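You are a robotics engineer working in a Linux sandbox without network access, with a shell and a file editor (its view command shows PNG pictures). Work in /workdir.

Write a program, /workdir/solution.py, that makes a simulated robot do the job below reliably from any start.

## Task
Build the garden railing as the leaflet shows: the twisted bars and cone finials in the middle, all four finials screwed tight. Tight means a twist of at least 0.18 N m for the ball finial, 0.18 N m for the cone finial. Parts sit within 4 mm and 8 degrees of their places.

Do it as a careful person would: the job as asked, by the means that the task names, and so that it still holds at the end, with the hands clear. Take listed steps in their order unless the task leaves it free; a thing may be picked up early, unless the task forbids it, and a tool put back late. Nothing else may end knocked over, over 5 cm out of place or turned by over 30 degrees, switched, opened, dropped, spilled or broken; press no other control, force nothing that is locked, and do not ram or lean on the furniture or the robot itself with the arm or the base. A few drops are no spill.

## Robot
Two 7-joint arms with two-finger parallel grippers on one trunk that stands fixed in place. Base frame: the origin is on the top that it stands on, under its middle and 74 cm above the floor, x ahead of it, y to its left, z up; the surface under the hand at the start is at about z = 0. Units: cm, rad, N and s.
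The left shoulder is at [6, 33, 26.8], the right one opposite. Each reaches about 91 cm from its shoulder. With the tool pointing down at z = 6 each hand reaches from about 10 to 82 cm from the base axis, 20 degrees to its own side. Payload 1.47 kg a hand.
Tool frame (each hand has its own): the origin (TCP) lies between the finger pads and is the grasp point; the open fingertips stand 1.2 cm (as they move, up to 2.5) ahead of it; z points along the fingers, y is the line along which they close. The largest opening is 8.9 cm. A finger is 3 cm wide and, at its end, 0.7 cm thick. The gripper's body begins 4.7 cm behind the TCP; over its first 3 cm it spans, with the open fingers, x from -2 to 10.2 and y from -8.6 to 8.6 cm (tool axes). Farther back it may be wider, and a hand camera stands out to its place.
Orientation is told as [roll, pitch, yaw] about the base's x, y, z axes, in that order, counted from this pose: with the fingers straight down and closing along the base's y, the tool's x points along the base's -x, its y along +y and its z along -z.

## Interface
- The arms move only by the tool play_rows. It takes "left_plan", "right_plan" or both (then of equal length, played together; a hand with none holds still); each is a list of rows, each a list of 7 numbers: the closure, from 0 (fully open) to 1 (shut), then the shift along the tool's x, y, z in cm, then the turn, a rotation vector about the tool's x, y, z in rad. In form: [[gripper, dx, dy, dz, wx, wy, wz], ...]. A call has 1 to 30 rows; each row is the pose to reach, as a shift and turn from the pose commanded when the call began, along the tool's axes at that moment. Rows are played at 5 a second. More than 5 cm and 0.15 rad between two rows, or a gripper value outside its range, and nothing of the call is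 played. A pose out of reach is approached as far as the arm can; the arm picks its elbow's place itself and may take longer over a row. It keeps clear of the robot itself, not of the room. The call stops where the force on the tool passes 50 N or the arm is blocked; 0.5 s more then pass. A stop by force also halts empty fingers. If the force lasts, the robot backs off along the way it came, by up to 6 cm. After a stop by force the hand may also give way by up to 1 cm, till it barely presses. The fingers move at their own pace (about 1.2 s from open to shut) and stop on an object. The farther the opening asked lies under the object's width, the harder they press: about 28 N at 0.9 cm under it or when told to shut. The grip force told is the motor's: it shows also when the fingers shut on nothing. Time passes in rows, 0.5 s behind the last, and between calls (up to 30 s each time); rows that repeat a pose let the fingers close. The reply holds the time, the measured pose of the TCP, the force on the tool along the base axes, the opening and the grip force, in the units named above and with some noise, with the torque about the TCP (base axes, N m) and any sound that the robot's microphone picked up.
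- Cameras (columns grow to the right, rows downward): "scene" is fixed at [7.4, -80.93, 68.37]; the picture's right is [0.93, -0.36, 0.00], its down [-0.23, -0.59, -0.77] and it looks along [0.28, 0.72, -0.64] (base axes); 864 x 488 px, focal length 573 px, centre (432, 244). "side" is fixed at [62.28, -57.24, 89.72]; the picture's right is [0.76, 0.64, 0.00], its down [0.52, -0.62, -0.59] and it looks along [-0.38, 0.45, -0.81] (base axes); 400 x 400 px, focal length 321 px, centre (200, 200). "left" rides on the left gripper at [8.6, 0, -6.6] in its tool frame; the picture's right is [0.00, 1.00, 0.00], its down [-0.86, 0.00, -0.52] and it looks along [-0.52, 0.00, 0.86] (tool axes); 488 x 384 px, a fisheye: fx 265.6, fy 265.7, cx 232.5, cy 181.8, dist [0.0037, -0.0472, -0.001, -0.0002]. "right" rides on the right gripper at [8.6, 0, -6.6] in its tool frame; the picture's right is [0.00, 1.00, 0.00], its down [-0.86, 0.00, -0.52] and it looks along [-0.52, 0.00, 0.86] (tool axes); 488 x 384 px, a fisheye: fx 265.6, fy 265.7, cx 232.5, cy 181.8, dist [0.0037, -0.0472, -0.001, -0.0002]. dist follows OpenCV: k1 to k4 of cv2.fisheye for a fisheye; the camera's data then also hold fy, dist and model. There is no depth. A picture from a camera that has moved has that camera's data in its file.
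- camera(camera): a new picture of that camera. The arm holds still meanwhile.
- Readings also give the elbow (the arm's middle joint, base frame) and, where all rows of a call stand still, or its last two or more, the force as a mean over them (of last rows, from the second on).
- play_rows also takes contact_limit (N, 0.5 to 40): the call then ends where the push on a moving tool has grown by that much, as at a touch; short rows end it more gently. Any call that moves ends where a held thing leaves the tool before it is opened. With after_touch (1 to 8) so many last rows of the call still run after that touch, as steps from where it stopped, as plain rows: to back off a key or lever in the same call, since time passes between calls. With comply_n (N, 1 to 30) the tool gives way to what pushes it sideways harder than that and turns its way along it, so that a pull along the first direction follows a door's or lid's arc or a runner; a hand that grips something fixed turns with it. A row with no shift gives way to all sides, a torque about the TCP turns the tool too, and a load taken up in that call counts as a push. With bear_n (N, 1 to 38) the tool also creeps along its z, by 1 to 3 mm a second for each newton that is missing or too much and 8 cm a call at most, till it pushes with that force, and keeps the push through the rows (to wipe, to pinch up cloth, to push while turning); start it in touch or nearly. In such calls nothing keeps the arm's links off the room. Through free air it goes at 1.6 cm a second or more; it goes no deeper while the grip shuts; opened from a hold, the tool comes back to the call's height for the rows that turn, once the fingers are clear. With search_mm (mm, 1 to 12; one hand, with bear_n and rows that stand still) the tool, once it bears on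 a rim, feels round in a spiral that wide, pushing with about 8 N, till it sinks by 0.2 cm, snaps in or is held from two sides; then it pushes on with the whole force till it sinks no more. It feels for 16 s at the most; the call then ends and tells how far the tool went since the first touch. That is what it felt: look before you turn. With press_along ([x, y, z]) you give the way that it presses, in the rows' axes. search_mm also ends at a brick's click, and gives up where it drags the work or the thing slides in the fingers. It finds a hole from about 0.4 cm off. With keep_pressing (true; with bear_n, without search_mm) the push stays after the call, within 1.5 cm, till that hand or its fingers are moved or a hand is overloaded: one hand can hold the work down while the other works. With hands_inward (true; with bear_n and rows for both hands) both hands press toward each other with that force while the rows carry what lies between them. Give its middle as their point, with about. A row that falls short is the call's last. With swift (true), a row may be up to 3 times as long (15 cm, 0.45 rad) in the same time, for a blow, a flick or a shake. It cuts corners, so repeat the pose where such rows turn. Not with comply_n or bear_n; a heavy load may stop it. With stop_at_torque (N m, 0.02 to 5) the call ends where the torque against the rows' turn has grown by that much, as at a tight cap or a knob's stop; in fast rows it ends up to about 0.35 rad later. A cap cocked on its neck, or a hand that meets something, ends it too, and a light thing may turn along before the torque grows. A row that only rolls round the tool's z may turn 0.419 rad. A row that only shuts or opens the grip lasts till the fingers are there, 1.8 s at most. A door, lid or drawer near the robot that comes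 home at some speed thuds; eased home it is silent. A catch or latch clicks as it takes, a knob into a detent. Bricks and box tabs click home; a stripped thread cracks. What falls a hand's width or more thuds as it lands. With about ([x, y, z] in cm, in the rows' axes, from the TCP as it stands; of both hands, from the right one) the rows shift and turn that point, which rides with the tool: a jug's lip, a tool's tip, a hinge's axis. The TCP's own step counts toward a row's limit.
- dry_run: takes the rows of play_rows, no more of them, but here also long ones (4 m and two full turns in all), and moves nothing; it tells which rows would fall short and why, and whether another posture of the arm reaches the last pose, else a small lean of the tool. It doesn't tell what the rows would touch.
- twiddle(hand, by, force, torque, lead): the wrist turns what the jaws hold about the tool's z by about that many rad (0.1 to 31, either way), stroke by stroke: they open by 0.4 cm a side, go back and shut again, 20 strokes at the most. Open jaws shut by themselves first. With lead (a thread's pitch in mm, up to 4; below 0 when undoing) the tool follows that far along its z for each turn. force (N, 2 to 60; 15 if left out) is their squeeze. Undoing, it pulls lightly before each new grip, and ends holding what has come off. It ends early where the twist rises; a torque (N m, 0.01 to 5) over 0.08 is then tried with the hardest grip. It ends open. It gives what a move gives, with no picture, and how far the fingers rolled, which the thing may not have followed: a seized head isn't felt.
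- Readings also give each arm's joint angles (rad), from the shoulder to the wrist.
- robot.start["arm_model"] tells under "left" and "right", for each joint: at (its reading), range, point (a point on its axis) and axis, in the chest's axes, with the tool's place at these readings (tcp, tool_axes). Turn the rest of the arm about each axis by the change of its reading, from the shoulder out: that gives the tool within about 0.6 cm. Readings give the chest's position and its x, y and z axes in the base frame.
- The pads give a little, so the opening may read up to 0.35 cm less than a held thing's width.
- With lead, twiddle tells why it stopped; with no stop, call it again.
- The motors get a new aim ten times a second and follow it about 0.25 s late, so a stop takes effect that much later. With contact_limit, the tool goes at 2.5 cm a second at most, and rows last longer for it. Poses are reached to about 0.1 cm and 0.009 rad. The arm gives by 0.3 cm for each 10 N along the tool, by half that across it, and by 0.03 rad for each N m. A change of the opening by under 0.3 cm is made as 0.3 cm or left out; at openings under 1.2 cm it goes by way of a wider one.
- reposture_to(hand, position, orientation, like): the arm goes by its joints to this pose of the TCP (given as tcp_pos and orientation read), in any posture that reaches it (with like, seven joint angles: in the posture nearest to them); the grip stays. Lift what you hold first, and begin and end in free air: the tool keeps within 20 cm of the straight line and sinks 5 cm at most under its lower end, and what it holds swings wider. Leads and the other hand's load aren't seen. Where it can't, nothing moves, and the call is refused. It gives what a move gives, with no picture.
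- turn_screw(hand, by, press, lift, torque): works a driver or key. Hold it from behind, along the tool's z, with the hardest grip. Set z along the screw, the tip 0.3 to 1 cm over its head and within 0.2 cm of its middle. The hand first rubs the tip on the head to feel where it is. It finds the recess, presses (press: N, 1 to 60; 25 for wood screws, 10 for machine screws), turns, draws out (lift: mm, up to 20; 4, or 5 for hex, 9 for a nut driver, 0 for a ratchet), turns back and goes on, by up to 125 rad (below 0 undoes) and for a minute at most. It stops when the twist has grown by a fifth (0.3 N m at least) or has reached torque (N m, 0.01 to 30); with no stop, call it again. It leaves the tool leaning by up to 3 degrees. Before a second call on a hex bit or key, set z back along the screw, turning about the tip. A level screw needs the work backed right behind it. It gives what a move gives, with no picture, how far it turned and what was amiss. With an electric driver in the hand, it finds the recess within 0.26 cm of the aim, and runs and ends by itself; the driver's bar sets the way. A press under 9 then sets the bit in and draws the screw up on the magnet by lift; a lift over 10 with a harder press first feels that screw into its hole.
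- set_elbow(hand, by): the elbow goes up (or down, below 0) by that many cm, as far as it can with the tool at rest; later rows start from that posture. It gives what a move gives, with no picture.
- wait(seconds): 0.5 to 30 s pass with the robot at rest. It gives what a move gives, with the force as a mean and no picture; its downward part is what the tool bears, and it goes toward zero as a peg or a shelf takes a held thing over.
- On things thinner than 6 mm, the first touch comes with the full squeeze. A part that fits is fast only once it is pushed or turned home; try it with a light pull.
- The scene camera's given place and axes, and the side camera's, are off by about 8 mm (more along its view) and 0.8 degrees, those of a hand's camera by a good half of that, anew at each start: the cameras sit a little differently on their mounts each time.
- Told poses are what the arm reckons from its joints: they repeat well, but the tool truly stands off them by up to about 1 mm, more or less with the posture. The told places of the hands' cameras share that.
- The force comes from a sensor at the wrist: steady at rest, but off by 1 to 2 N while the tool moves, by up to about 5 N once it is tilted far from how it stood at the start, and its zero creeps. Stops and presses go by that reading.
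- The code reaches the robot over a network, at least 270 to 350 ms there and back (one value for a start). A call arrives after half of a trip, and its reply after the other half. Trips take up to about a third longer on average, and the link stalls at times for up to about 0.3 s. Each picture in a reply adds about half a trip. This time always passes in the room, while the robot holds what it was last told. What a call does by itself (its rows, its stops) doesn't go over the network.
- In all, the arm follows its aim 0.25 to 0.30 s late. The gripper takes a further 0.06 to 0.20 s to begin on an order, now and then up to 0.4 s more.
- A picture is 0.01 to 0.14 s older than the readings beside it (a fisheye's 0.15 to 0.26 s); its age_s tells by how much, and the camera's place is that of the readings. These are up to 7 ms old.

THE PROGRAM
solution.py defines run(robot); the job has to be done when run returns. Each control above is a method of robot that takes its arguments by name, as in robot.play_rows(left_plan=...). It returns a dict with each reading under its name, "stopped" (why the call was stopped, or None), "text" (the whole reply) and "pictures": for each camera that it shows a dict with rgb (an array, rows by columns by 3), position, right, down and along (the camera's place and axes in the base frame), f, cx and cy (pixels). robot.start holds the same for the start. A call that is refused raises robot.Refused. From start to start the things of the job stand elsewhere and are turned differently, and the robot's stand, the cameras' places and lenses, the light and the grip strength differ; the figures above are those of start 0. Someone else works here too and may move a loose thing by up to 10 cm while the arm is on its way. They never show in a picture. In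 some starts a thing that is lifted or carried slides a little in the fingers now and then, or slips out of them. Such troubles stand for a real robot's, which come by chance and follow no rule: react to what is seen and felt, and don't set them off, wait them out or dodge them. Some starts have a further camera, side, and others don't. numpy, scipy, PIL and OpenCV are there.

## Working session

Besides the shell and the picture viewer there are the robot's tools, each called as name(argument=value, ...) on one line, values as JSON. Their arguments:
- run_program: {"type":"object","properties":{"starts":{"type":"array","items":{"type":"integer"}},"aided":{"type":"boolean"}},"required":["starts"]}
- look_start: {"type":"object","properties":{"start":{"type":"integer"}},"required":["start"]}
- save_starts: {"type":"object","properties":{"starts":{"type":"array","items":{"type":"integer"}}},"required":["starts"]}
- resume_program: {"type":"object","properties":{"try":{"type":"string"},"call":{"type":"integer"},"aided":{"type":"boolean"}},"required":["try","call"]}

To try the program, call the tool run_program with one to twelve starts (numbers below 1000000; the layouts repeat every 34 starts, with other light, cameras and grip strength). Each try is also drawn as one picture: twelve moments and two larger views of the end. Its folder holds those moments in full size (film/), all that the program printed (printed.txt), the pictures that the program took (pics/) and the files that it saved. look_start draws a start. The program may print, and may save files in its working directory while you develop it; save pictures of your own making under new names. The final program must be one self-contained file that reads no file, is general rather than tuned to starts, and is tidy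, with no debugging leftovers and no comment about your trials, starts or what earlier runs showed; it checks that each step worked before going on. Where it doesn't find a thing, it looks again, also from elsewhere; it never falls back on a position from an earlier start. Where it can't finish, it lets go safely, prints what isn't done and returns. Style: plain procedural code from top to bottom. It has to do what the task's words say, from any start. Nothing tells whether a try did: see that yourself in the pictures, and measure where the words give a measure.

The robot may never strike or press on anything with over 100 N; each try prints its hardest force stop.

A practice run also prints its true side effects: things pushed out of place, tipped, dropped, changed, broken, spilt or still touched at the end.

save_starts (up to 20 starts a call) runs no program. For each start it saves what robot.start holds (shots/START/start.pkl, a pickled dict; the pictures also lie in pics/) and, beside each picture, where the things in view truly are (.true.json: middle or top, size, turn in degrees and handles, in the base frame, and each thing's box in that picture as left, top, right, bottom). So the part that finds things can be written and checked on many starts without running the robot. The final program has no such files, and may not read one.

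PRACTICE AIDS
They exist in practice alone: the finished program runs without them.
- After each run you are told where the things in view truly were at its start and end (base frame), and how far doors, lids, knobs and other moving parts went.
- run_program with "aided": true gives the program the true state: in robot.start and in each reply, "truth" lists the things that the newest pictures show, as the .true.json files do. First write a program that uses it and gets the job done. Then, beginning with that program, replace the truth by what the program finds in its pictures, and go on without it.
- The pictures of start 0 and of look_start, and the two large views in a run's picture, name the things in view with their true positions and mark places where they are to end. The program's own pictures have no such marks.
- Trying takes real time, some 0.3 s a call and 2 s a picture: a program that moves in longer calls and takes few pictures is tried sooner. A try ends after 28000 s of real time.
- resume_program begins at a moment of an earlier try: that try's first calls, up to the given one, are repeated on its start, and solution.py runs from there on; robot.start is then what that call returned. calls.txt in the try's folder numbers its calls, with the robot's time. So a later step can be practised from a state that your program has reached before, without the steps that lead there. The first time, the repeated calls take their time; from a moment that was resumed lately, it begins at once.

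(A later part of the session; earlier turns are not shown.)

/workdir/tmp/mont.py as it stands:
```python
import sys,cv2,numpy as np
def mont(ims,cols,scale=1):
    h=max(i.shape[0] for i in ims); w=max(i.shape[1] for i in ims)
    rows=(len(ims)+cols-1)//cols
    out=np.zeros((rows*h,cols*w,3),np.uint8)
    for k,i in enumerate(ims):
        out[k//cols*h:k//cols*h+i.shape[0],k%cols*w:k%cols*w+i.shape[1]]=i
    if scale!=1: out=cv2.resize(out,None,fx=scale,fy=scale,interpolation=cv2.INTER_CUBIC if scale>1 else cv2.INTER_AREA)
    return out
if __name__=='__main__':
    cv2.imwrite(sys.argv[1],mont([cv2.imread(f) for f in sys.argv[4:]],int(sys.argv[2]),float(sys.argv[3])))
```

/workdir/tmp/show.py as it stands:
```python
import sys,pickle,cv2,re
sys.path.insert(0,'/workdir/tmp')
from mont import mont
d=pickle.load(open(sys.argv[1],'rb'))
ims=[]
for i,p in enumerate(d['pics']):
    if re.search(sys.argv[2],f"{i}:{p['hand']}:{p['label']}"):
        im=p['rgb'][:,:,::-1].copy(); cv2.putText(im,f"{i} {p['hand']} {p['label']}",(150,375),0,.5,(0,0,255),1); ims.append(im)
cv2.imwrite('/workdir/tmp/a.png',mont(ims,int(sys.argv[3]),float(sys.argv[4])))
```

View /workdir/tmp/b.png

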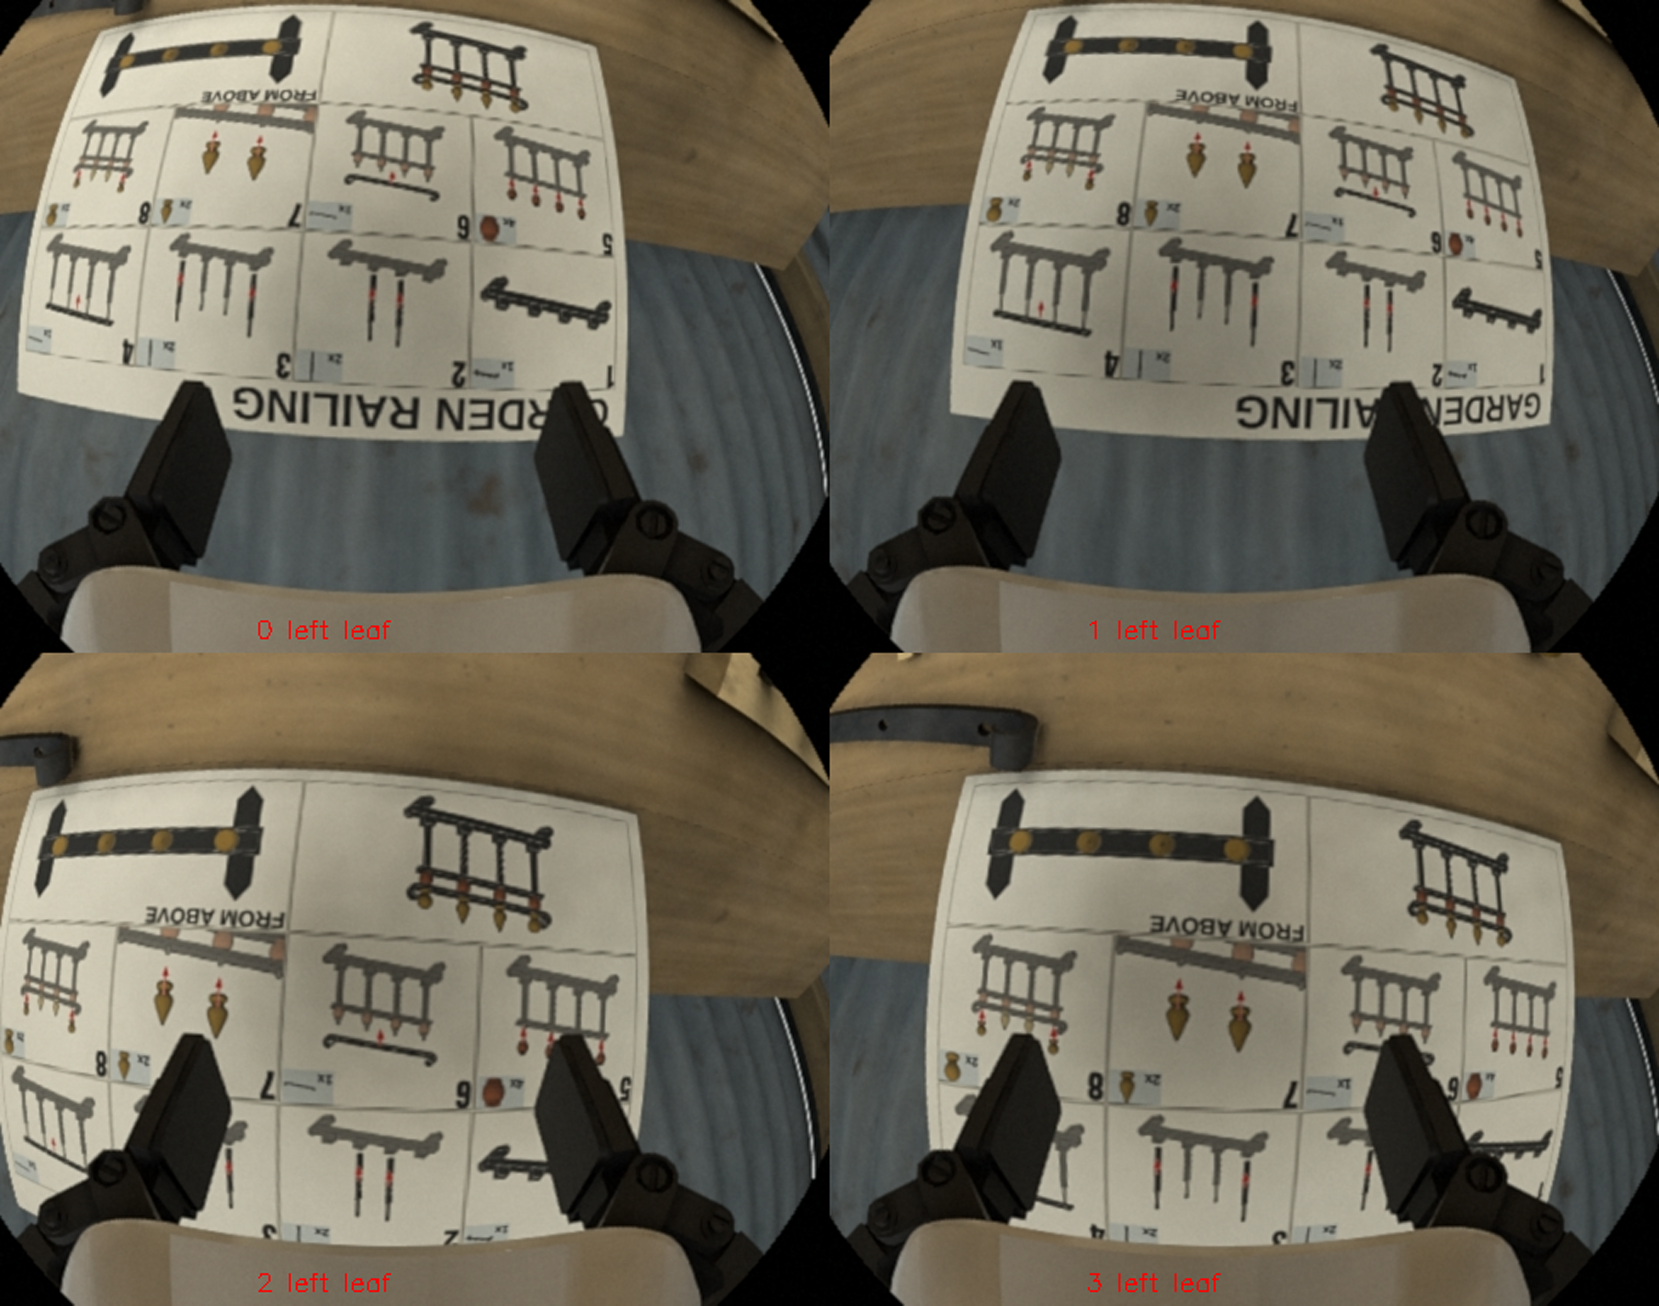

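View /workdir/tmp/a.png

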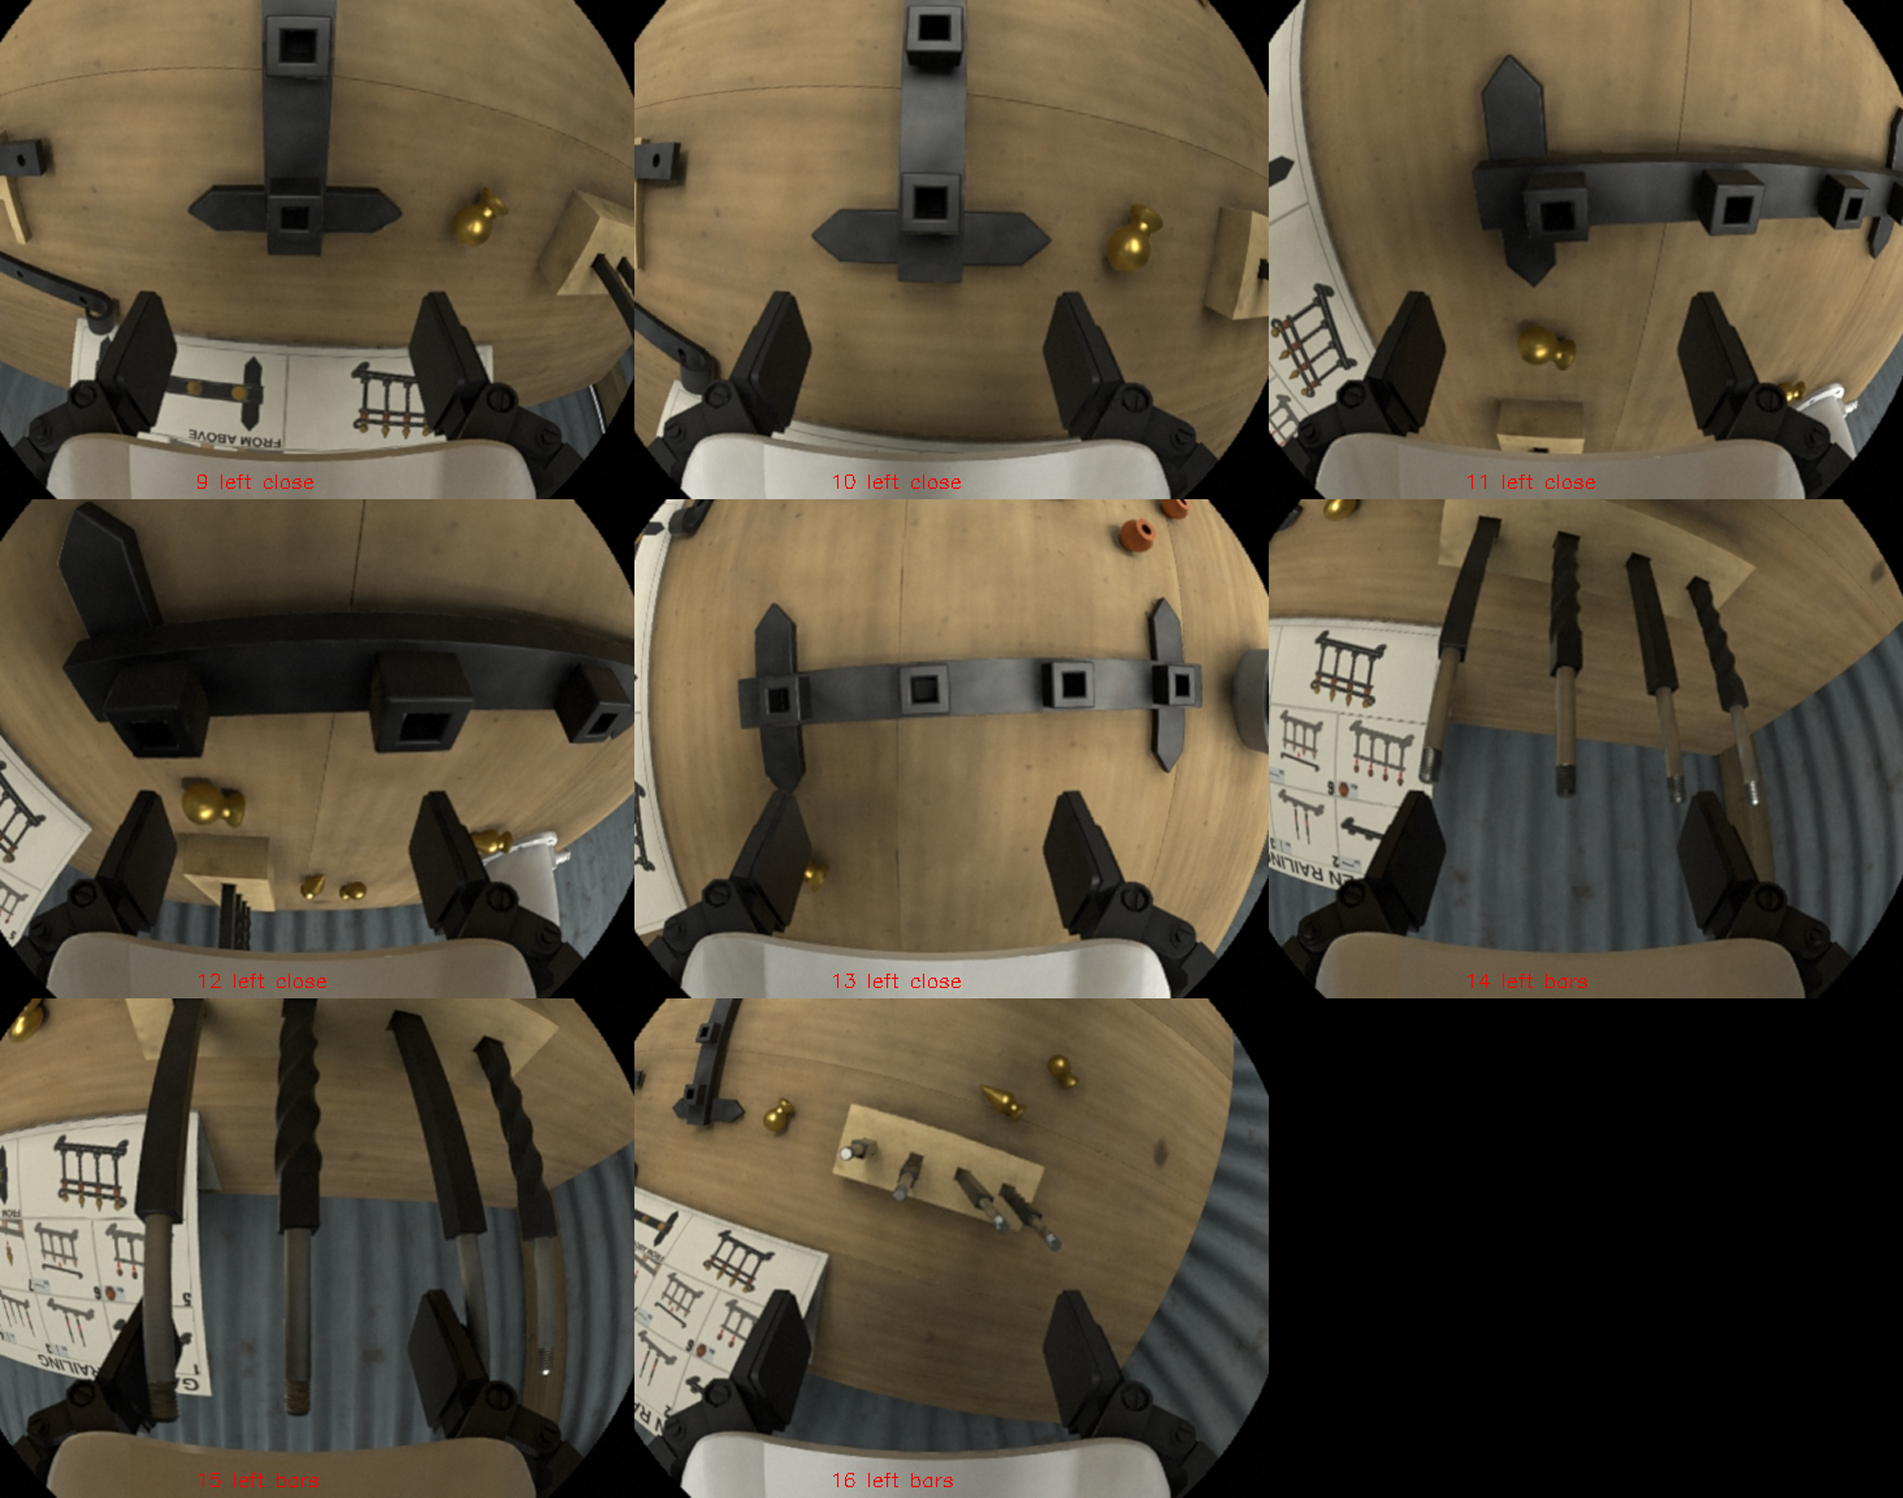

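```bash
cd /workdir; python3 tmp/show.py data/close0.pkl '^(17|18|19|20|23|24):' 3 1.3
```

```text
(no output)
```

View /workdir/tmp/a.png

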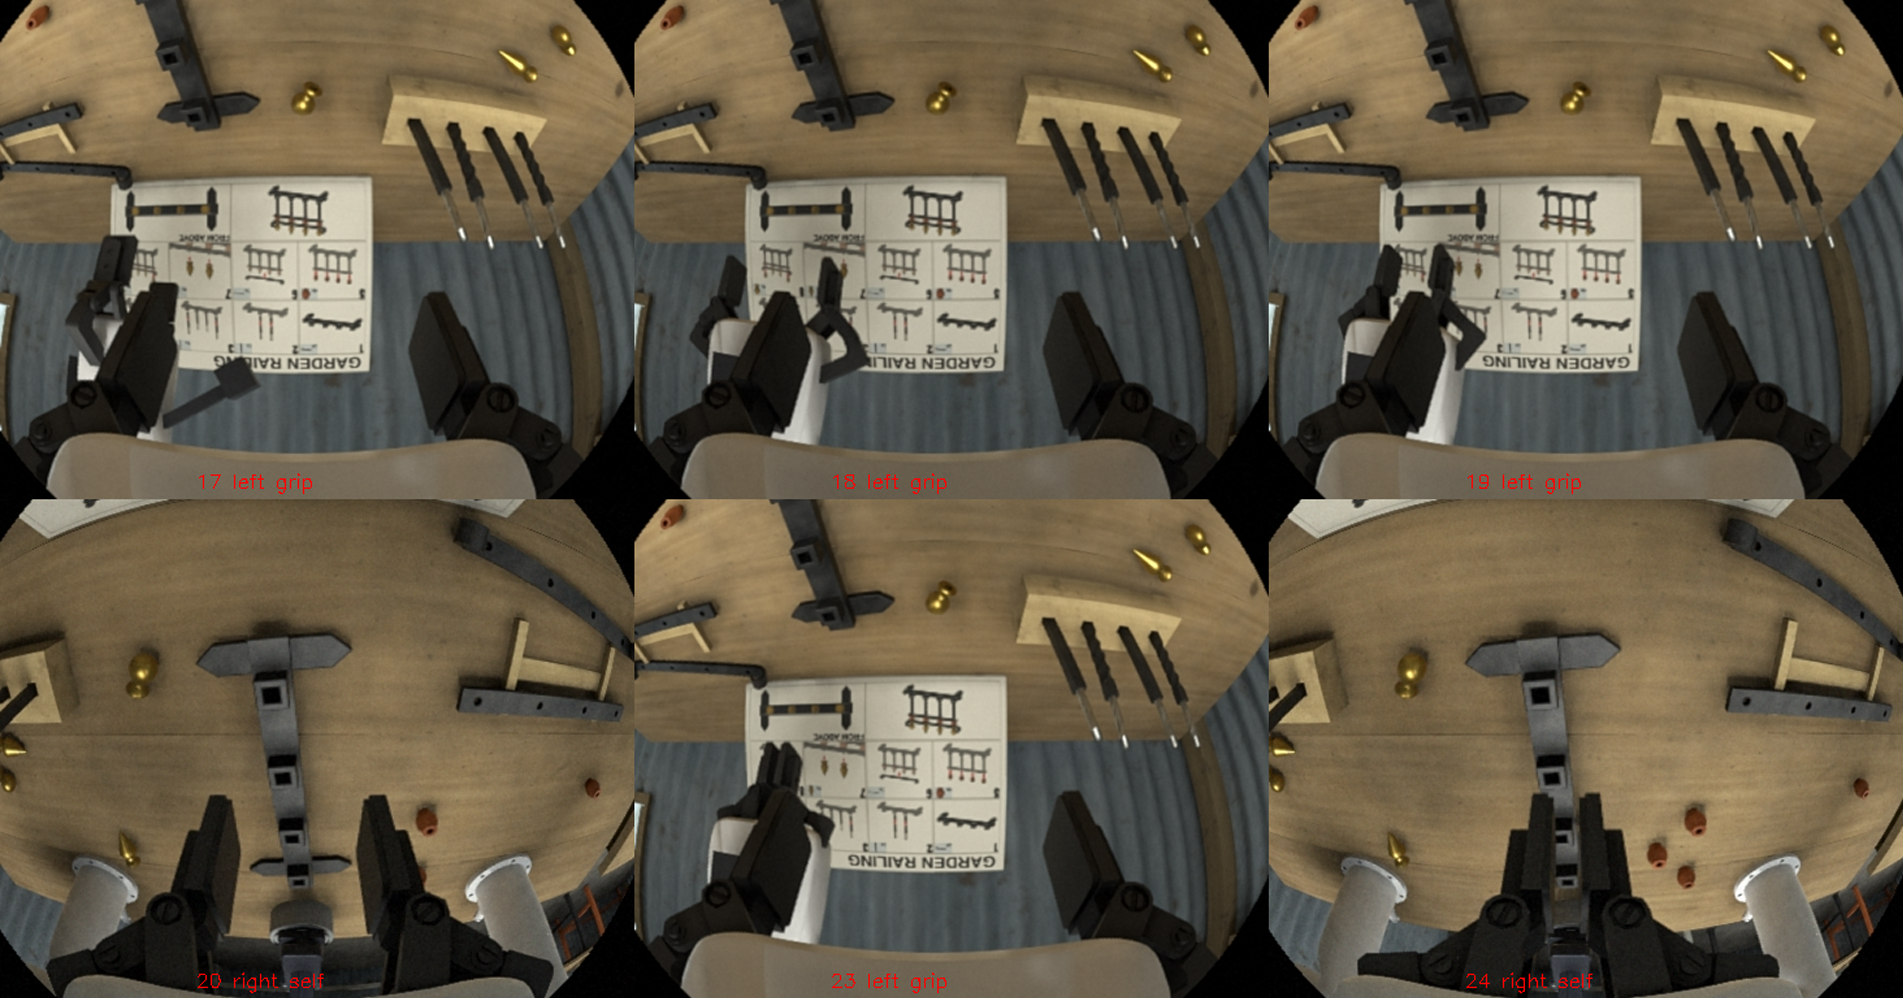

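```bash
cd /workdir
cat > dev/vis0.py <<'E'
import numpy as np, cv2
from scipy.spatial.transform import Rotation as Rot
def rot(w): return cv2.Rodrigues(np.asarray(w,float))[0]
def rz(a): return rot([0,0,a])
def mkview(p):
    v=dict(p); v['p0']=np.array(p['position'],float)
    u,_,vt=np.linalg.svd(np.array([p['right'],p['down'],p['along']],float).T); v['R0']=u@vt
    v['p'],v['R']=v['p0'],v['R0']
    v['img']=cv2.GaussianBlur(p['rgb'].astype(np.float32),(0,0),0.6)
    return v
def mounted(v,c): return dict(v,p=v['p0']+v['R0']@c[:3],R=v['R0']@rot(c[3:6]),**({'f':v['f']*(1+c[6]),'fy':v['fy']*(1+c[6])} if len(c)>6 else {}))
def project(v,P):
    Q=(P-v['p'])@v['R']
    r=np.maximum(np.hypot(Q[...,0],Q[...,1]),1e-9)
    if 'dist' in v:
        th=np.minimum(np.arctan2(r,Q[...,2]),1.35); t=th*th; k=v['dist']
        s=th*(1+t*(k[0]+t*(k[1]+t*(k[2]+t*k[3]))))/r
    else: s=1/np.maximum(Q[...,2],1e-3)
    return np.stack([v['f']*Q[...,0]*s+v['cx'],v.get('fy',v['f'])*Q[...,1]*s+v['cy']],-1)
def sample(img,uv):
    uv=uv.astype(np.float32)
    return cv2.remap(img,uv[...,0],uv[...,1],cv2.INTER_LINEAR,borderMode=cv2.BORDER_CONSTANT)
def prism(poly,z0,z1): return np.array([[x,y,z] for z in (z0,z1) for x,y in poly],float)
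def rect(a,b,x=0,y=0): return [(x-a,y-b),(x+a,y-b),(x+a,y+b),(x-a,y+b)]
def ring(r,n=24,x=0,y=0): return [(x+r*np.cos(a),y+r*np.sin(a)) for a in np.arange(n)*2*np.pi/n]
def flat(poly,z): return np.array([[x,y,z] for x,y in poly],float)
def model(solids,loops=()):
    n=np.cumsum([0]+[len(s) for s in [*solids,*loops]]); idx=[np.arange(a,b) for a,b in zip(n,n[1:])]
    return {'P':np.vstack([*solids,*loops]),'solids':idx[:len(solids)],'loops':idx[len(solids):]}
def hull_edges(v,W,ids):
    d=W[ids]-v['p']; a=d.mean(0); a/=np.linalg.norm(a)
    if (d@a).min()<0.2: return None
    r=np.cross(v['R'][:,1],a); r/=np.linalg.norm(r); dn=np.cross(a,r)
    h=cv2.convexHull((np.stack([d@r,d@dn],1)/(d@a)[:,None]*1000).astype(np.float32),returnPoints=False).ravel()
    return ids[h]
def along(v,W,loop,step):
    i,j=loop,np.roll(loop,-1)
    L=np.linalg.norm(project(v,W[i])-project(v,W[j]),axis=1)
    c=np.r_[0,np.cumsum(L)]; s=np.arange(step/2,c[-1],step); k=np.searchsorted(c,s)-1
    return i[k],j[k],((s-c[k])/L[k])[:,None]
def outline(v,W,m,step=2.5):
    mask=np.zeros((v['img'].shape[0]*2,v['img'].shape[1]*2),np.uint8); parts=[]
    for ids in m['solids']:
        h=hull_edges(v,W,ids)
        if h is None: continue
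        t=np.linspace(0,1,6)[:-1,None,None]
        poly=project(v,(W[h]*(1-t)+W[np.roll(h,-1)]*t).transpose(1,0,2).reshape(-1,3))
        cv2.fillPoly(mask,[np.round((poly*2+.5)*16).astype(np.int32)],1,cv2.LINE_8,4)
        parts.append((*along(v,W,h,step),0))
    for ids in m['loops']:
        q=project(v,W[ids])
        if cv2.contourArea(q.astype(np.float32),True)<-8: parts.append((*along(v,W,ids[::-1],step*.6),1))
    if not parts: return None
    i,j,t=(np.concatenate([p[k] for p in parts]) for k in range(3)); kind=np.concatenate([np.full(len(p[0]),p[3]) for p in parts])
    P=W[i]*(1-t)+W[j]*t; uv=project(v,P); d=project(v,P+(W[j]-W[i])*1e-3)-uv
    n=np.stack([d[:,1],-d[:,0]],1); n/=np.maximum(np.linalg.norm(n,axis=1),1e-12)[:,None]
    keep=kind==1
    o=uv[:,None]+n[:,None]*np.array([1.2,3.])[:,None]
    keep|=sample(mask,o*2+.5).max(1)==0
    h,w=v['img'].shape[:2]
    keep&=(uv[:,0]>4)&(uv[:,0]<w-5)&(uv[:,1]>4)&(uv[:,1]<h-5)
    if 'free' in v: keep&=sample(v['free'],uv[:,None])[:,0]>0
    return i[keep],j[keep],t[keep],kind[keep],uv[keep],n[keep]
def edges(v,uv,n,kind,reach,chan,least=4):
    s=np.arange(-reach-1,reach+1.01,.5)
    prof=sample(v['img'],uv[:,None]+n[:,None]*s[:,None])
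    c=np.where(kind[:,None]==0,prof@np.float32(chan),prof.mean(2))
    g=(c[:,2:]-c[:,:-2]); s=s[1:-1]
    sc=(g*np.exp(-.5*(s/(reach*1.0))**2))[:,1:-1]*((g[:,1:-1]>=g[:,2:])&(g[:,1:-1]>=g[:,:-2]))
    k=sc.argmax(1)+1; r=np.arange(len(k)); a,b,d=g[r,k-1],g[r,k],g[r,k+1]
    off=s[k]+.5*np.clip(.5*(a-d)/np.minimum(a-2*b+d,-1e-6),-1,1)
    return off,np.clip(b/np.where(kind==0,least*2.5,least*1.2),0,1)*(sc.max(1)>np.where(kind==0,least*.6,least*.3))
def fit(scene,m,x0,sig,reaches=(8,5,3,2,2),chan=(1,.3,-.3),dbg=None):
    x=np.array(x0,float); x0=x.copy(); sig=np.array(sig,float)
    for reach in reaches:
        Ws,vs=scene(x); obs=[]
        for k,(W,v) in enumerate(zip(Ws,vs)):
            o=outline(v,W,m)
            if o is None or not len(o[0]): continue
            i,j,t,kind,uv,n=o; off,w=edges(v,uv,n,kind,reach,chan)
            obs.append((k,i,j,t,n,(uv*n).sum(1)+off,w,kind,uv))
        def res(x):
            Ws,vs=scene(x)
            return np.concatenate([(project(vs[k],Ws[k][i]*(1-t)+Ws[k][j]*t)*n).sum(1)-e for k,i,j,t,n,e,*_ in obs])
        w0=np.concatenate([o[6] for o in obs]); r=res(x)
        J=np.stack([(res(x+np.eye(len(x))[a]*1e-4)-r)/1e-4 for a in range(len(x))],1)
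        dx=np.zeros(len(x))
        for c in (reach,reach/2,reach/3,reach/4,reach/4):
            w=w0/(1+((r+J@dx)/c)**2)**2
            H=J.T@(J*w[:,None])+np.diag(1/sig**2)
            dx=-np.linalg.solve(H,J.T@(w*r)+(x-x0)/sig**2)
        x+=dx; r=r+J@dx
    if dbg is not None: dbg.update(obs=obs,r=r,w=w,H=H)
    return x,float(np.mean((abs(r)<.8)*(w0>0))),float(np.sqrt((w*r*r).sum()/w.sum()))
def draw(vs,dbg,scale=2,crop=None):
    ims=[]
    for k,i,j,t,n,e,w,kind,uv in dbg['obs']:
        im=cv2.resize(vs[k]['rgb'][:,:,::-1],None,fx=scale,fy=scale,interpolation=cv2.INTER_CUBIC)
        im=(255*(im/255.)**.7).astype(np.uint8)
        for p,q,ee,ww in zip(uv,n,e,w):
            r=ee-p@q
            cv2.circle(im,tuple(np.round((p+.5)*scale-.5).astype(int)),0 if scale<3 else 1,(0,255,0) if abs(r)<.8 and ww>0 else (0,0,255),-1)
        if crop:
            c=((uv.min(0)+uv.max(0))/2*scale).astype(int); a=np.clip(c-np.array(crop)//2,0,np.array(im.shape[1::-1])-crop); im=im[a[1]:a[1]+crop[1],a[0]:a[0]+crop[0]]
        ims.append(im)
    return ims
E
cat > tmp/m_foot.py <<'E'
import sys,pickle; sys.path[:0]=['/workdir/dev','/workdir/tmp']
from vis0 import *; from mont import mont
np.set_printoptions(precision=3,suppress=True,linewidth=160)
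def foot(d):
    L,W,zb0,zb1,so,si,fx,fw,fs,fl,fz,sp,zt=d
    S=[prism(rect(L,W),zb0,zb1)]
    for s in(-1,1): S.append(prism([(s*fx-fw,-fs),(s*fx,-fl),(s*fx+fw,-fs),(s*fx+fw,fs),(s*fx,fl),(s*fx-fw,fs)],0,fz))
    X=np.array([-1.5,-.5,.5,1.5])*sp
    S+=[prism(rect(so,so,x),zb1,zt) for x in X]
    return model(S,[flat(rect(si,si,x),zt) for x in X])
d0=np.array([16,1.6,.8,2.4,1.3,.68,13.5,1.5,4.8,6.8,.8,8.,4.6])
if __name__=='__main__':
  for f,hand,pat in [('close0','left',('foot','close')),('cal0','left',('foot',)),('cal0','right',('foot',)),('cal2','left',('foot',)),('cal2','right',('foot',)),('cal6','left',('foot',)),('cal6','right',('foot',)),('cal17','left',('foot',)),('cal17','right',('foot',))]:
    D=pickle.load(open(f'/workdir/data/{f}.pkl','rb'))
    V=[mkview(p) for p in D['pics'] if p['hand']==hand and p['label'].startswith(pat)]
    for v in V:
        v['free']=np.ones((384,488),np.uint8); v['free'][225:]=0
    t=[t for t in D['start']['truth'] if t['name']=='foot rail'][0]
    def scene(x):
        W=foot(x[9:])['P']@rz(x[2]).T+[x[0],x[1],0]
        return [W]*len(V),[mounted(v,x[3:9]) for v in V]
    x0=np.r_[t['centre'][:2],np.radians(t['yaw']),np.zeros(6),d0]
    x,_,_=fit(scene,foot(d0),x0,[1,1,.1]+[.5]*3+[.01]*3+[.001]*13,(12,8,6,4,3))
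    dbg={}
    x,q,e=fit(scene,foot(d0),x,[1,1,.1]+[.5]*3+[.01]*3+[.001]+[.3]*11+[.001],(4,4,3,3,2,2,2),dbg=dbg)
    print(f,hand,t['centre'],t['yaw'],x[:2],np.degrees(x[2]).round(2),x[3:9],round(q,2),round(e,2)); print('    ',x[9:])
    if f=='close0':
        d0=x[9:].copy(); d0[[0,-1]]=16,4.6; cv2.imwrite('/workdir/tmp/a.png',mont(draw(V,dbg,2,(900,560))[4:],2))
E
time python3 tmp/m_foot.py
```

```text
close0 left [28.2, 1.2, 2.3] -176.0 [28.157  1.094] -175.65 [ 0.288  0.295 -0.597  0.003  0.008  0.004] 0.84 0.26
     [16.     1.596  0.288  2.62   1.275  0.683 14.04   1.435  4.984  6.705  0.951  8.006  4.6  ]
cal0 left [28.2, 1.2, 2.3] -176.0 [28.18   1.113] -176.47 [ 0.441  0.434 -0.636  0.006  0.002  0.019] 0.94 0.23
     [16.     1.585  0.425  2.621  1.295  0.666 14.067  1.475  5.014  6.734  0.879  8.01   4.6  ]
cal0 right [28.2, 1.2, 2.3] -176.0 [28.202  1.224] -175.64 [ 0.232 -0.301 -0.06  -0.     0.002  0.006] 0.94 0.22
     [16.     1.588  0.526  2.637  1.294  0.679 14.059  1.472  5.04   6.759  0.869  8.008  4.6  ]
cal2 left [28.2, -7.7, 2.3] -89.0 [28.178 -7.705] -88.7 [ 0.412 -0.102  0.409  0.004  0.004 -0.007] 0.9 0.21
     [16.     1.595  1.194  2.607  1.345  0.678 14.067  1.456  5.03   6.758  0.883  8.008  4.6  ]
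cal2 right [28.2, -7.7, 2.3] -89.0 [28.217 -7.804] -89.94 [-0.079  0.126 -1.243  0.002  0.006  0.012] 0.85 0.22
     [16.     1.59   0.966  2.321  1.338  0.66  14.029  1.49   5.002  6.788  0.647  7.951  4.6  ]
cal6 left [28.5, -17.0, 2.3] -90.0 [ 28.457 -17.028] -89.66 [-0.062  0.285  0.08  -0.005 -0.007  0.005] 0.87 0.22
     [16.     1.582  1.148  2.529  1.349  0.644 14.057  1.456  5.023  6.745  0.84   7.99   4.6  ]
cal6 right [28.5, -17.0, 2.3] -90.0 [ 28.53  -17.079] -89.88 [-0.147  0.237  0.366  0.004  0.005  0.003] 0.89 0.21
     [16.     1.596  0.984  2.43   1.293  0.688 14.029  1.485  5.025  6.779  0.726  7.964  4.6  ]
cal17 left [42.0, 15.6, 2.3] -171.0 [41.961 15.581] -171.28 [-0.248 -0.16  -0.576  0.004 -0.008  0.   ] 0.89 0.24
     [16.     1.597  0.642  2.564  1.298  0.668 14.111  1.487  5.066  6.79   0.681  8.015  4.6  ]
cal17 right [42.0, 15.6, 2.3] -171.0 [42.003 15.624] -170.88 [-0.442  0.866 -0.345 -0.001  0.001  0.005] 0.9 0.23
     [16.     1.607  1.068  2.463  1.229  0.663 14.038  1.452  5.03   6.727  0.85   7.992  4.6  ]
real	0m3.928s
user	0m4.465s
sys	0m0.179s
```

View /workdir/tmp/a.png

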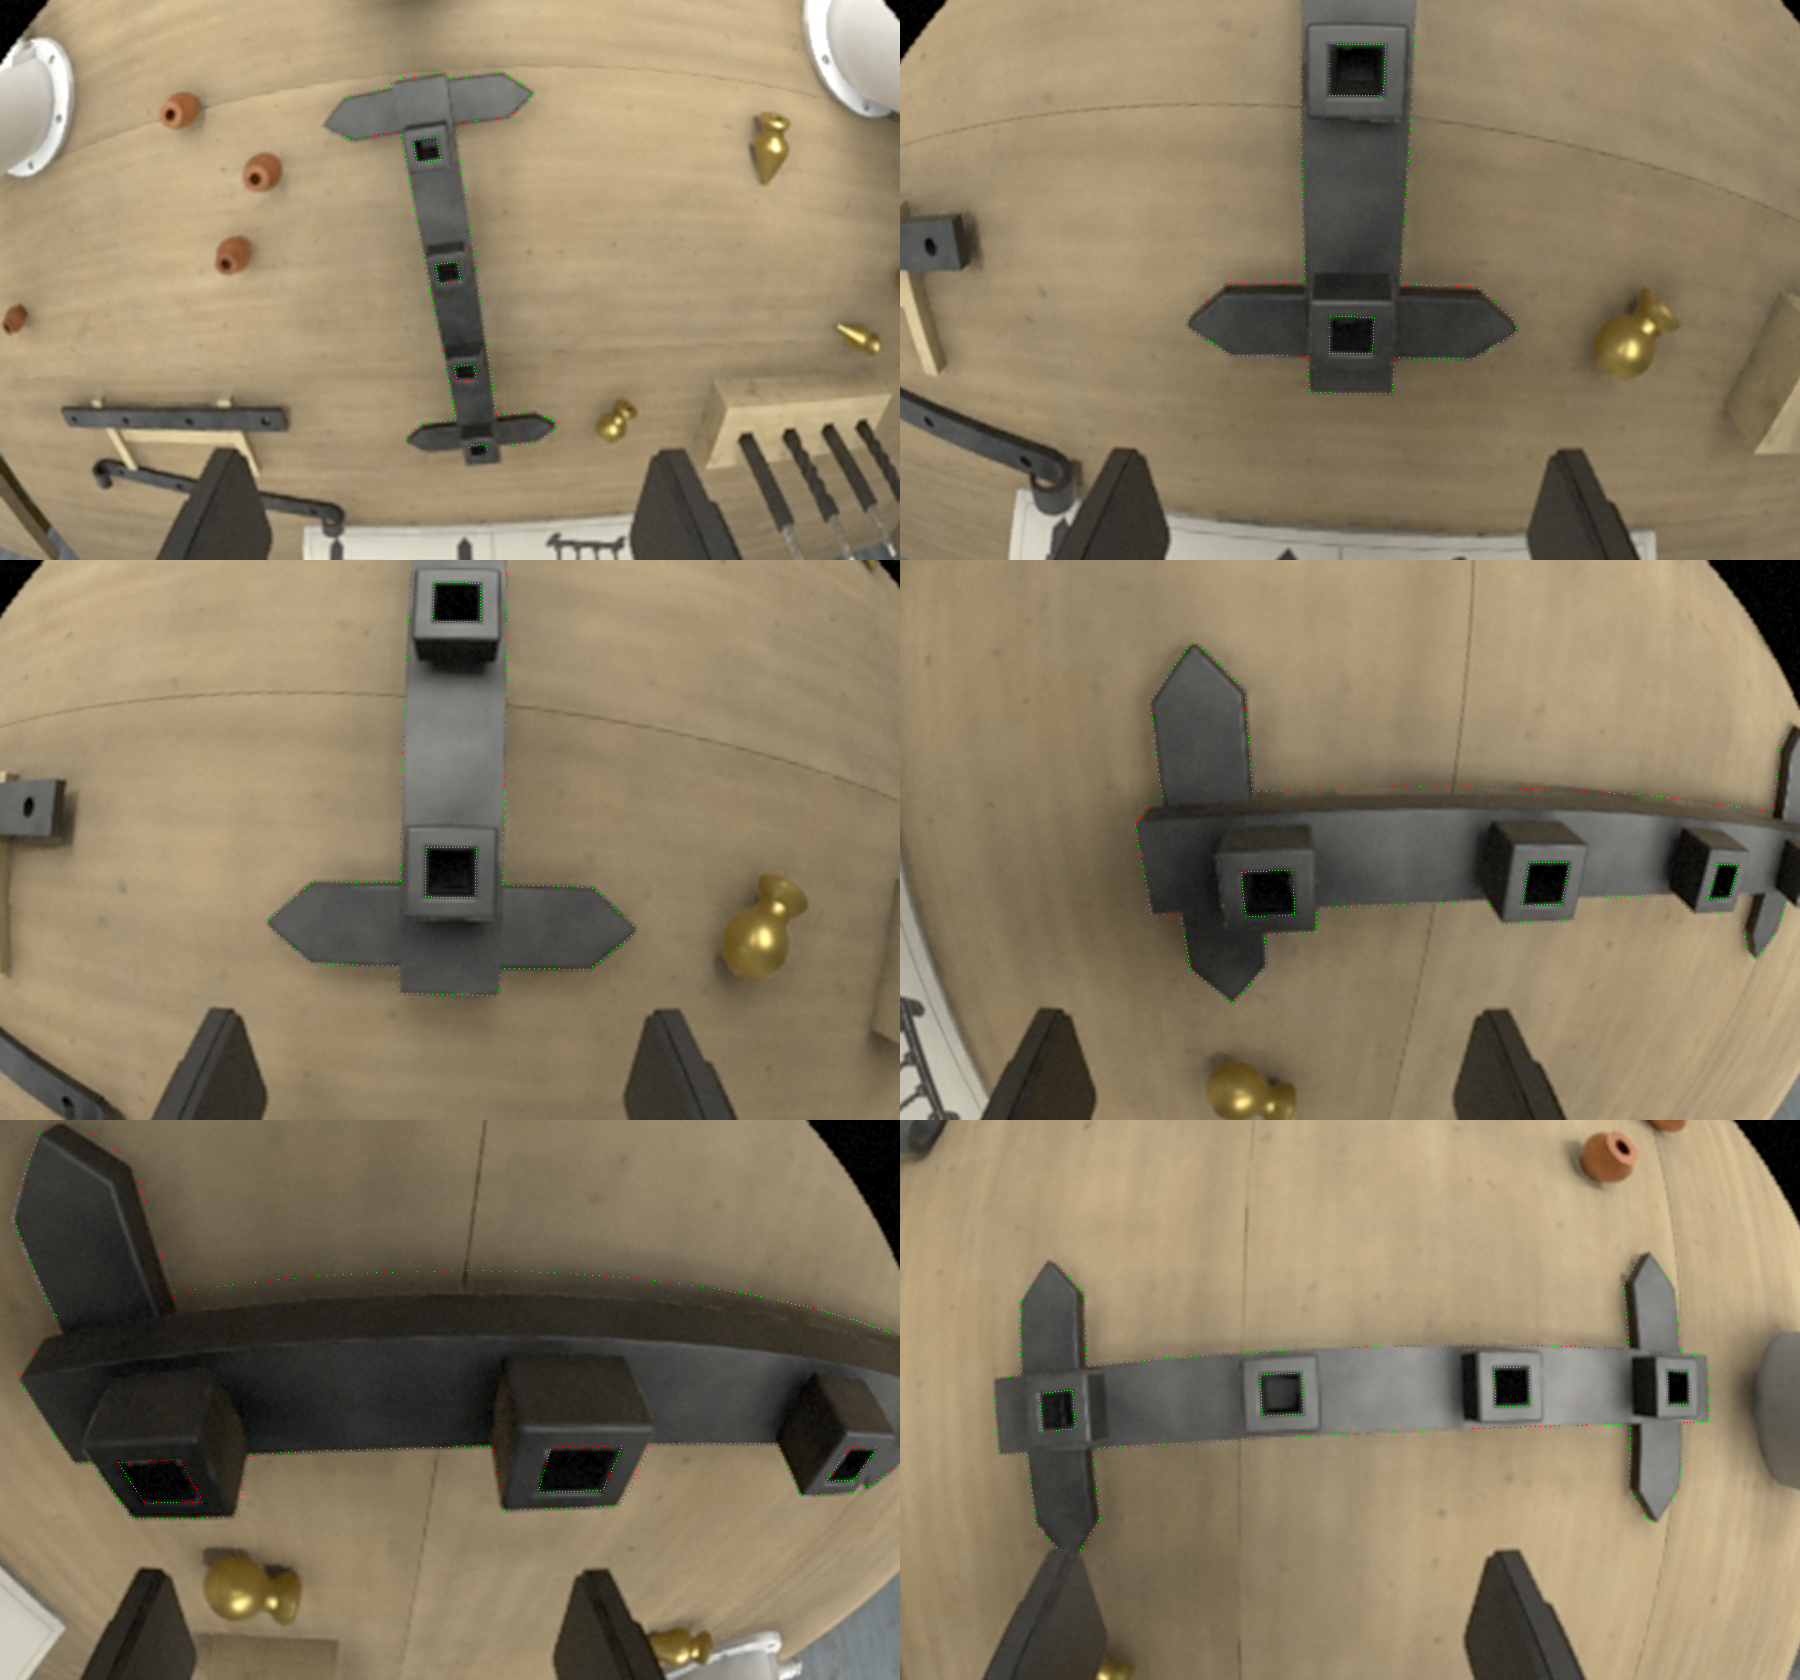

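```bash
cd /workdir; cat > tmp/m_parts.py <<'E'
import sys,pickle,json,glob; sys.path[:0]=['/workdir/dev','/workdir/tmp']
from vis0 import *; from mont import mont
np.set_printoptions(precision=3,suppress=True,linewidth=160)
C={'left':np.array([0.288,0.295,-0.597,0.003,0.008,0.004]),'right':np.array([0.232,-0.301,-0.06,0,0.002,0.006])}
def ld(n):
    f=f'/workdir/runs/003_start0/pics/{n}'; p=json.load(open(f+'.json')); p['rgb']=cv2.imread(f+'.png')[:,:,::-1].copy()
    return mounted(mkview(p),C[n.split('_')[1]])
D=pickle.load(open('/workdir/data/close0.pkl','rb'))
def cl(i): p=D['pics'][i]; return mounted(mkview(p),C[p['hand']])
def rev(prof): return [np.vstack([flat(ring(a[0]),a[1]),flat(ring(b[0]),b[1])]) for a,b in zip(prof,prof[1:])]
ims=[]
def go(name,mk,d0,V,pos,Rm,sp,chan=(1,.3,-.3),sd=.3,crop=(300,300),sc=4,show=2):
    d0=np.array(d0,float)
    def scene(x):
        W=mk(x[6:])['P']@(rot(x[3:6])@Rm).T+x[:3]
        return [W]*len(V),V
    x=np.r_[pos,0,0,0,d0]
    x,_,_=fit(scene,mk(d0),x,list(sp)+[.001]*len(d0),(8,6,4,3),chan)
    dbg={}
    x,q,e=fit(scene,mk(d0),x,list(sp)+list(np.broadcast_to(sd,len(d0))),(5,4,4,3,3,2,2,2),chan,dbg=dbg)
    print(name,x[:3],(rot(x[3:6])@Rm)[:,2],x[6:],round(q,2),round(e,2))
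    ims.extend(draw(V,dbg,sc,crop)[:show])
zs=[0,.3,.6,.9,1.2,1.5,1.8,2.2,2.6,3.0,3.3,3.6,3.8,3.9]
def axis(az,tilt): return rz(az)@rot([0,tilt,0])
ball=lambda d: model(rev(list(zip(d,zs))))
B=(0,-.3,1)
for V,pos,az in (([cl(10),cl(9),cl(11),cl(12)],(41.1,14.2,1.2),62-90),([ld('027_left'),ld('025_left')],(26.9,43.5,1.2),-36-90)):
    R=axis(np.radians(az),np.radians(87))
    go('ball',ball,[1.15,1.15,.95,.75,.7,.75,1.02,1.24,1.3,1.24,1.1,.83,.5,.1],V,np.array(pos)-R[:,2]*1.95,R,[.3,.3,.1,.05,.05,.1],(0,-.2,1.5))
zc=[0,.3,.6,.9,1.2,1.5,1.8,2.1,2.4,2.7,3.0,3.5,4.5,5.5]
R=axis(np.radians(-18-90),np.radians(101))
go('cone',lambda d: model(rev(list(zip(d,zc)))),[1.15,1.15,.9,.7,.7,.9,1.2,1.3,1.3,1.2,1.1,.9,.5,.1],[ld('027_left'),ld('025_left'),ld('021_left')],np.array([32.8,38,1.2])-R[:,2]*2.75,R,[.3,.3,.1,.05,.05,.1],(0,-.2,1.5))
zk=[0,.5,1,1.5,2,2.5,3]
for pos in ((22.9,-14.6,0),(17.1,-10.9,0)):
  go('knuckle',lambda d: model(rev(list(zip(d[[0,1,2,3,2,1,0]],zk))),[flat(ring(d[4]),3)]),[.95,1.2,1.3,1.35,.5],[ld('014_right'),ld('006_right')],pos,np.eye(3),[.3,.3,.01,.001,.001,.001],(-.7,1.2,.8),show=1)
cv2.imwrite('/workdir/tmp/a.png',mont(ims,4)); ims.clear()
go('rail',lambda d: model([prism(rect(d[0],d[1]),0,.8)],[flat(ring(d[2],16,x),.8) for x in np.array([-1.5,-.5,.5,1.5])*d[3]]),[13.8,1.2,.5,8],[ld('009_right'),ld('006_right')],(38.4,-28.4,1.2),rz(np.radians(-91)),[.3,.3,.1,.01,.01,.05],crop=(1400,300),sc=3,show=1)
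go('bar',lambda d: model([prism(rect(d[0],d[0]),3.3,d[1]),prism(ring(d[2],16),d[1],d[3])]),[.6,13,.4,19],[ld('021_left'),ld('019_left'),cl(14),cl(16)],(41.8,36.2,.8),rz(np.radians(-91)),[.3,.3,.001,.001,.001,.05],crop=(1400,600),sc=3,show=1)
im=ld('011_right')['rgb'][:,:,::-1]; a=cv2.resize((255*(im[170:290,240:370]/255.)**.5).astype(np.uint8),None,fx=5,fy=5,interpolation=cv2.INTER_CUBIC)
im=ld('009_right')['rgb'][:,:,::-1]; b=cv2.resize((255*(im[220:340,0:130]/255.)**.5).astype(np.uint8),None,fx=5,fy=5,interpolation=cv2.INTER_CUBIC)
ims.append(np.hstack([a,b]))
cv2.imwrite('/workdir/tmp/b.png',np.vstack([np.pad(i,((0,0),(0,1400-i.shape[1]),(0,0))) for i in ims]))
E
python3 tmp/m_parts.py
```

```text
ball [39.431 15.056  1.143] [ 0.869 -0.489  0.071] [1.108 1.18  0.962 0.756 0.726 0.87  1.138 1.357 1.375 1.302 1.097 0.862 0.55  0.124] 0.81 0.24
ball [28.082 45.031  1.076] [-0.59  -0.8    0.109] [1.159 1.144 0.897 0.742 0.668 0.904 1.142 1.339 1.369 1.297 1.144 0.88  0.515 0.1  ] 0.93 0.22
cone [33.668 40.514  1.657] [-0.3   -0.936 -0.184] [1.142 1.145 0.949 0.698 0.719 0.915 1.175 1.283 1.27  1.173 1.076 0.909 0.551 0.16 ] 0.84 0.24
knuckle [ 23.093 -14.525   0.002] [-0. -0.  1.] [0.907 1.091 1.273 1.352 0.454] 0.78 0.26
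knuckle [ 17.269 -10.744  -0.004] [ 0. -0.  1.] [0.914 1.14  1.285 1.352 0.452] 0.89 0.25
rail [ 38.473 -28.335   1.337] [0.005 0.    1.   ] [13.765  1.189  0.47   7.985] 0.96 0.21
bar [41.871 36.209  0.8  ] [ 0.    -0.001  1.   ] [ 0.585 13.44   0.413 18.895] 0.73 0.22
```

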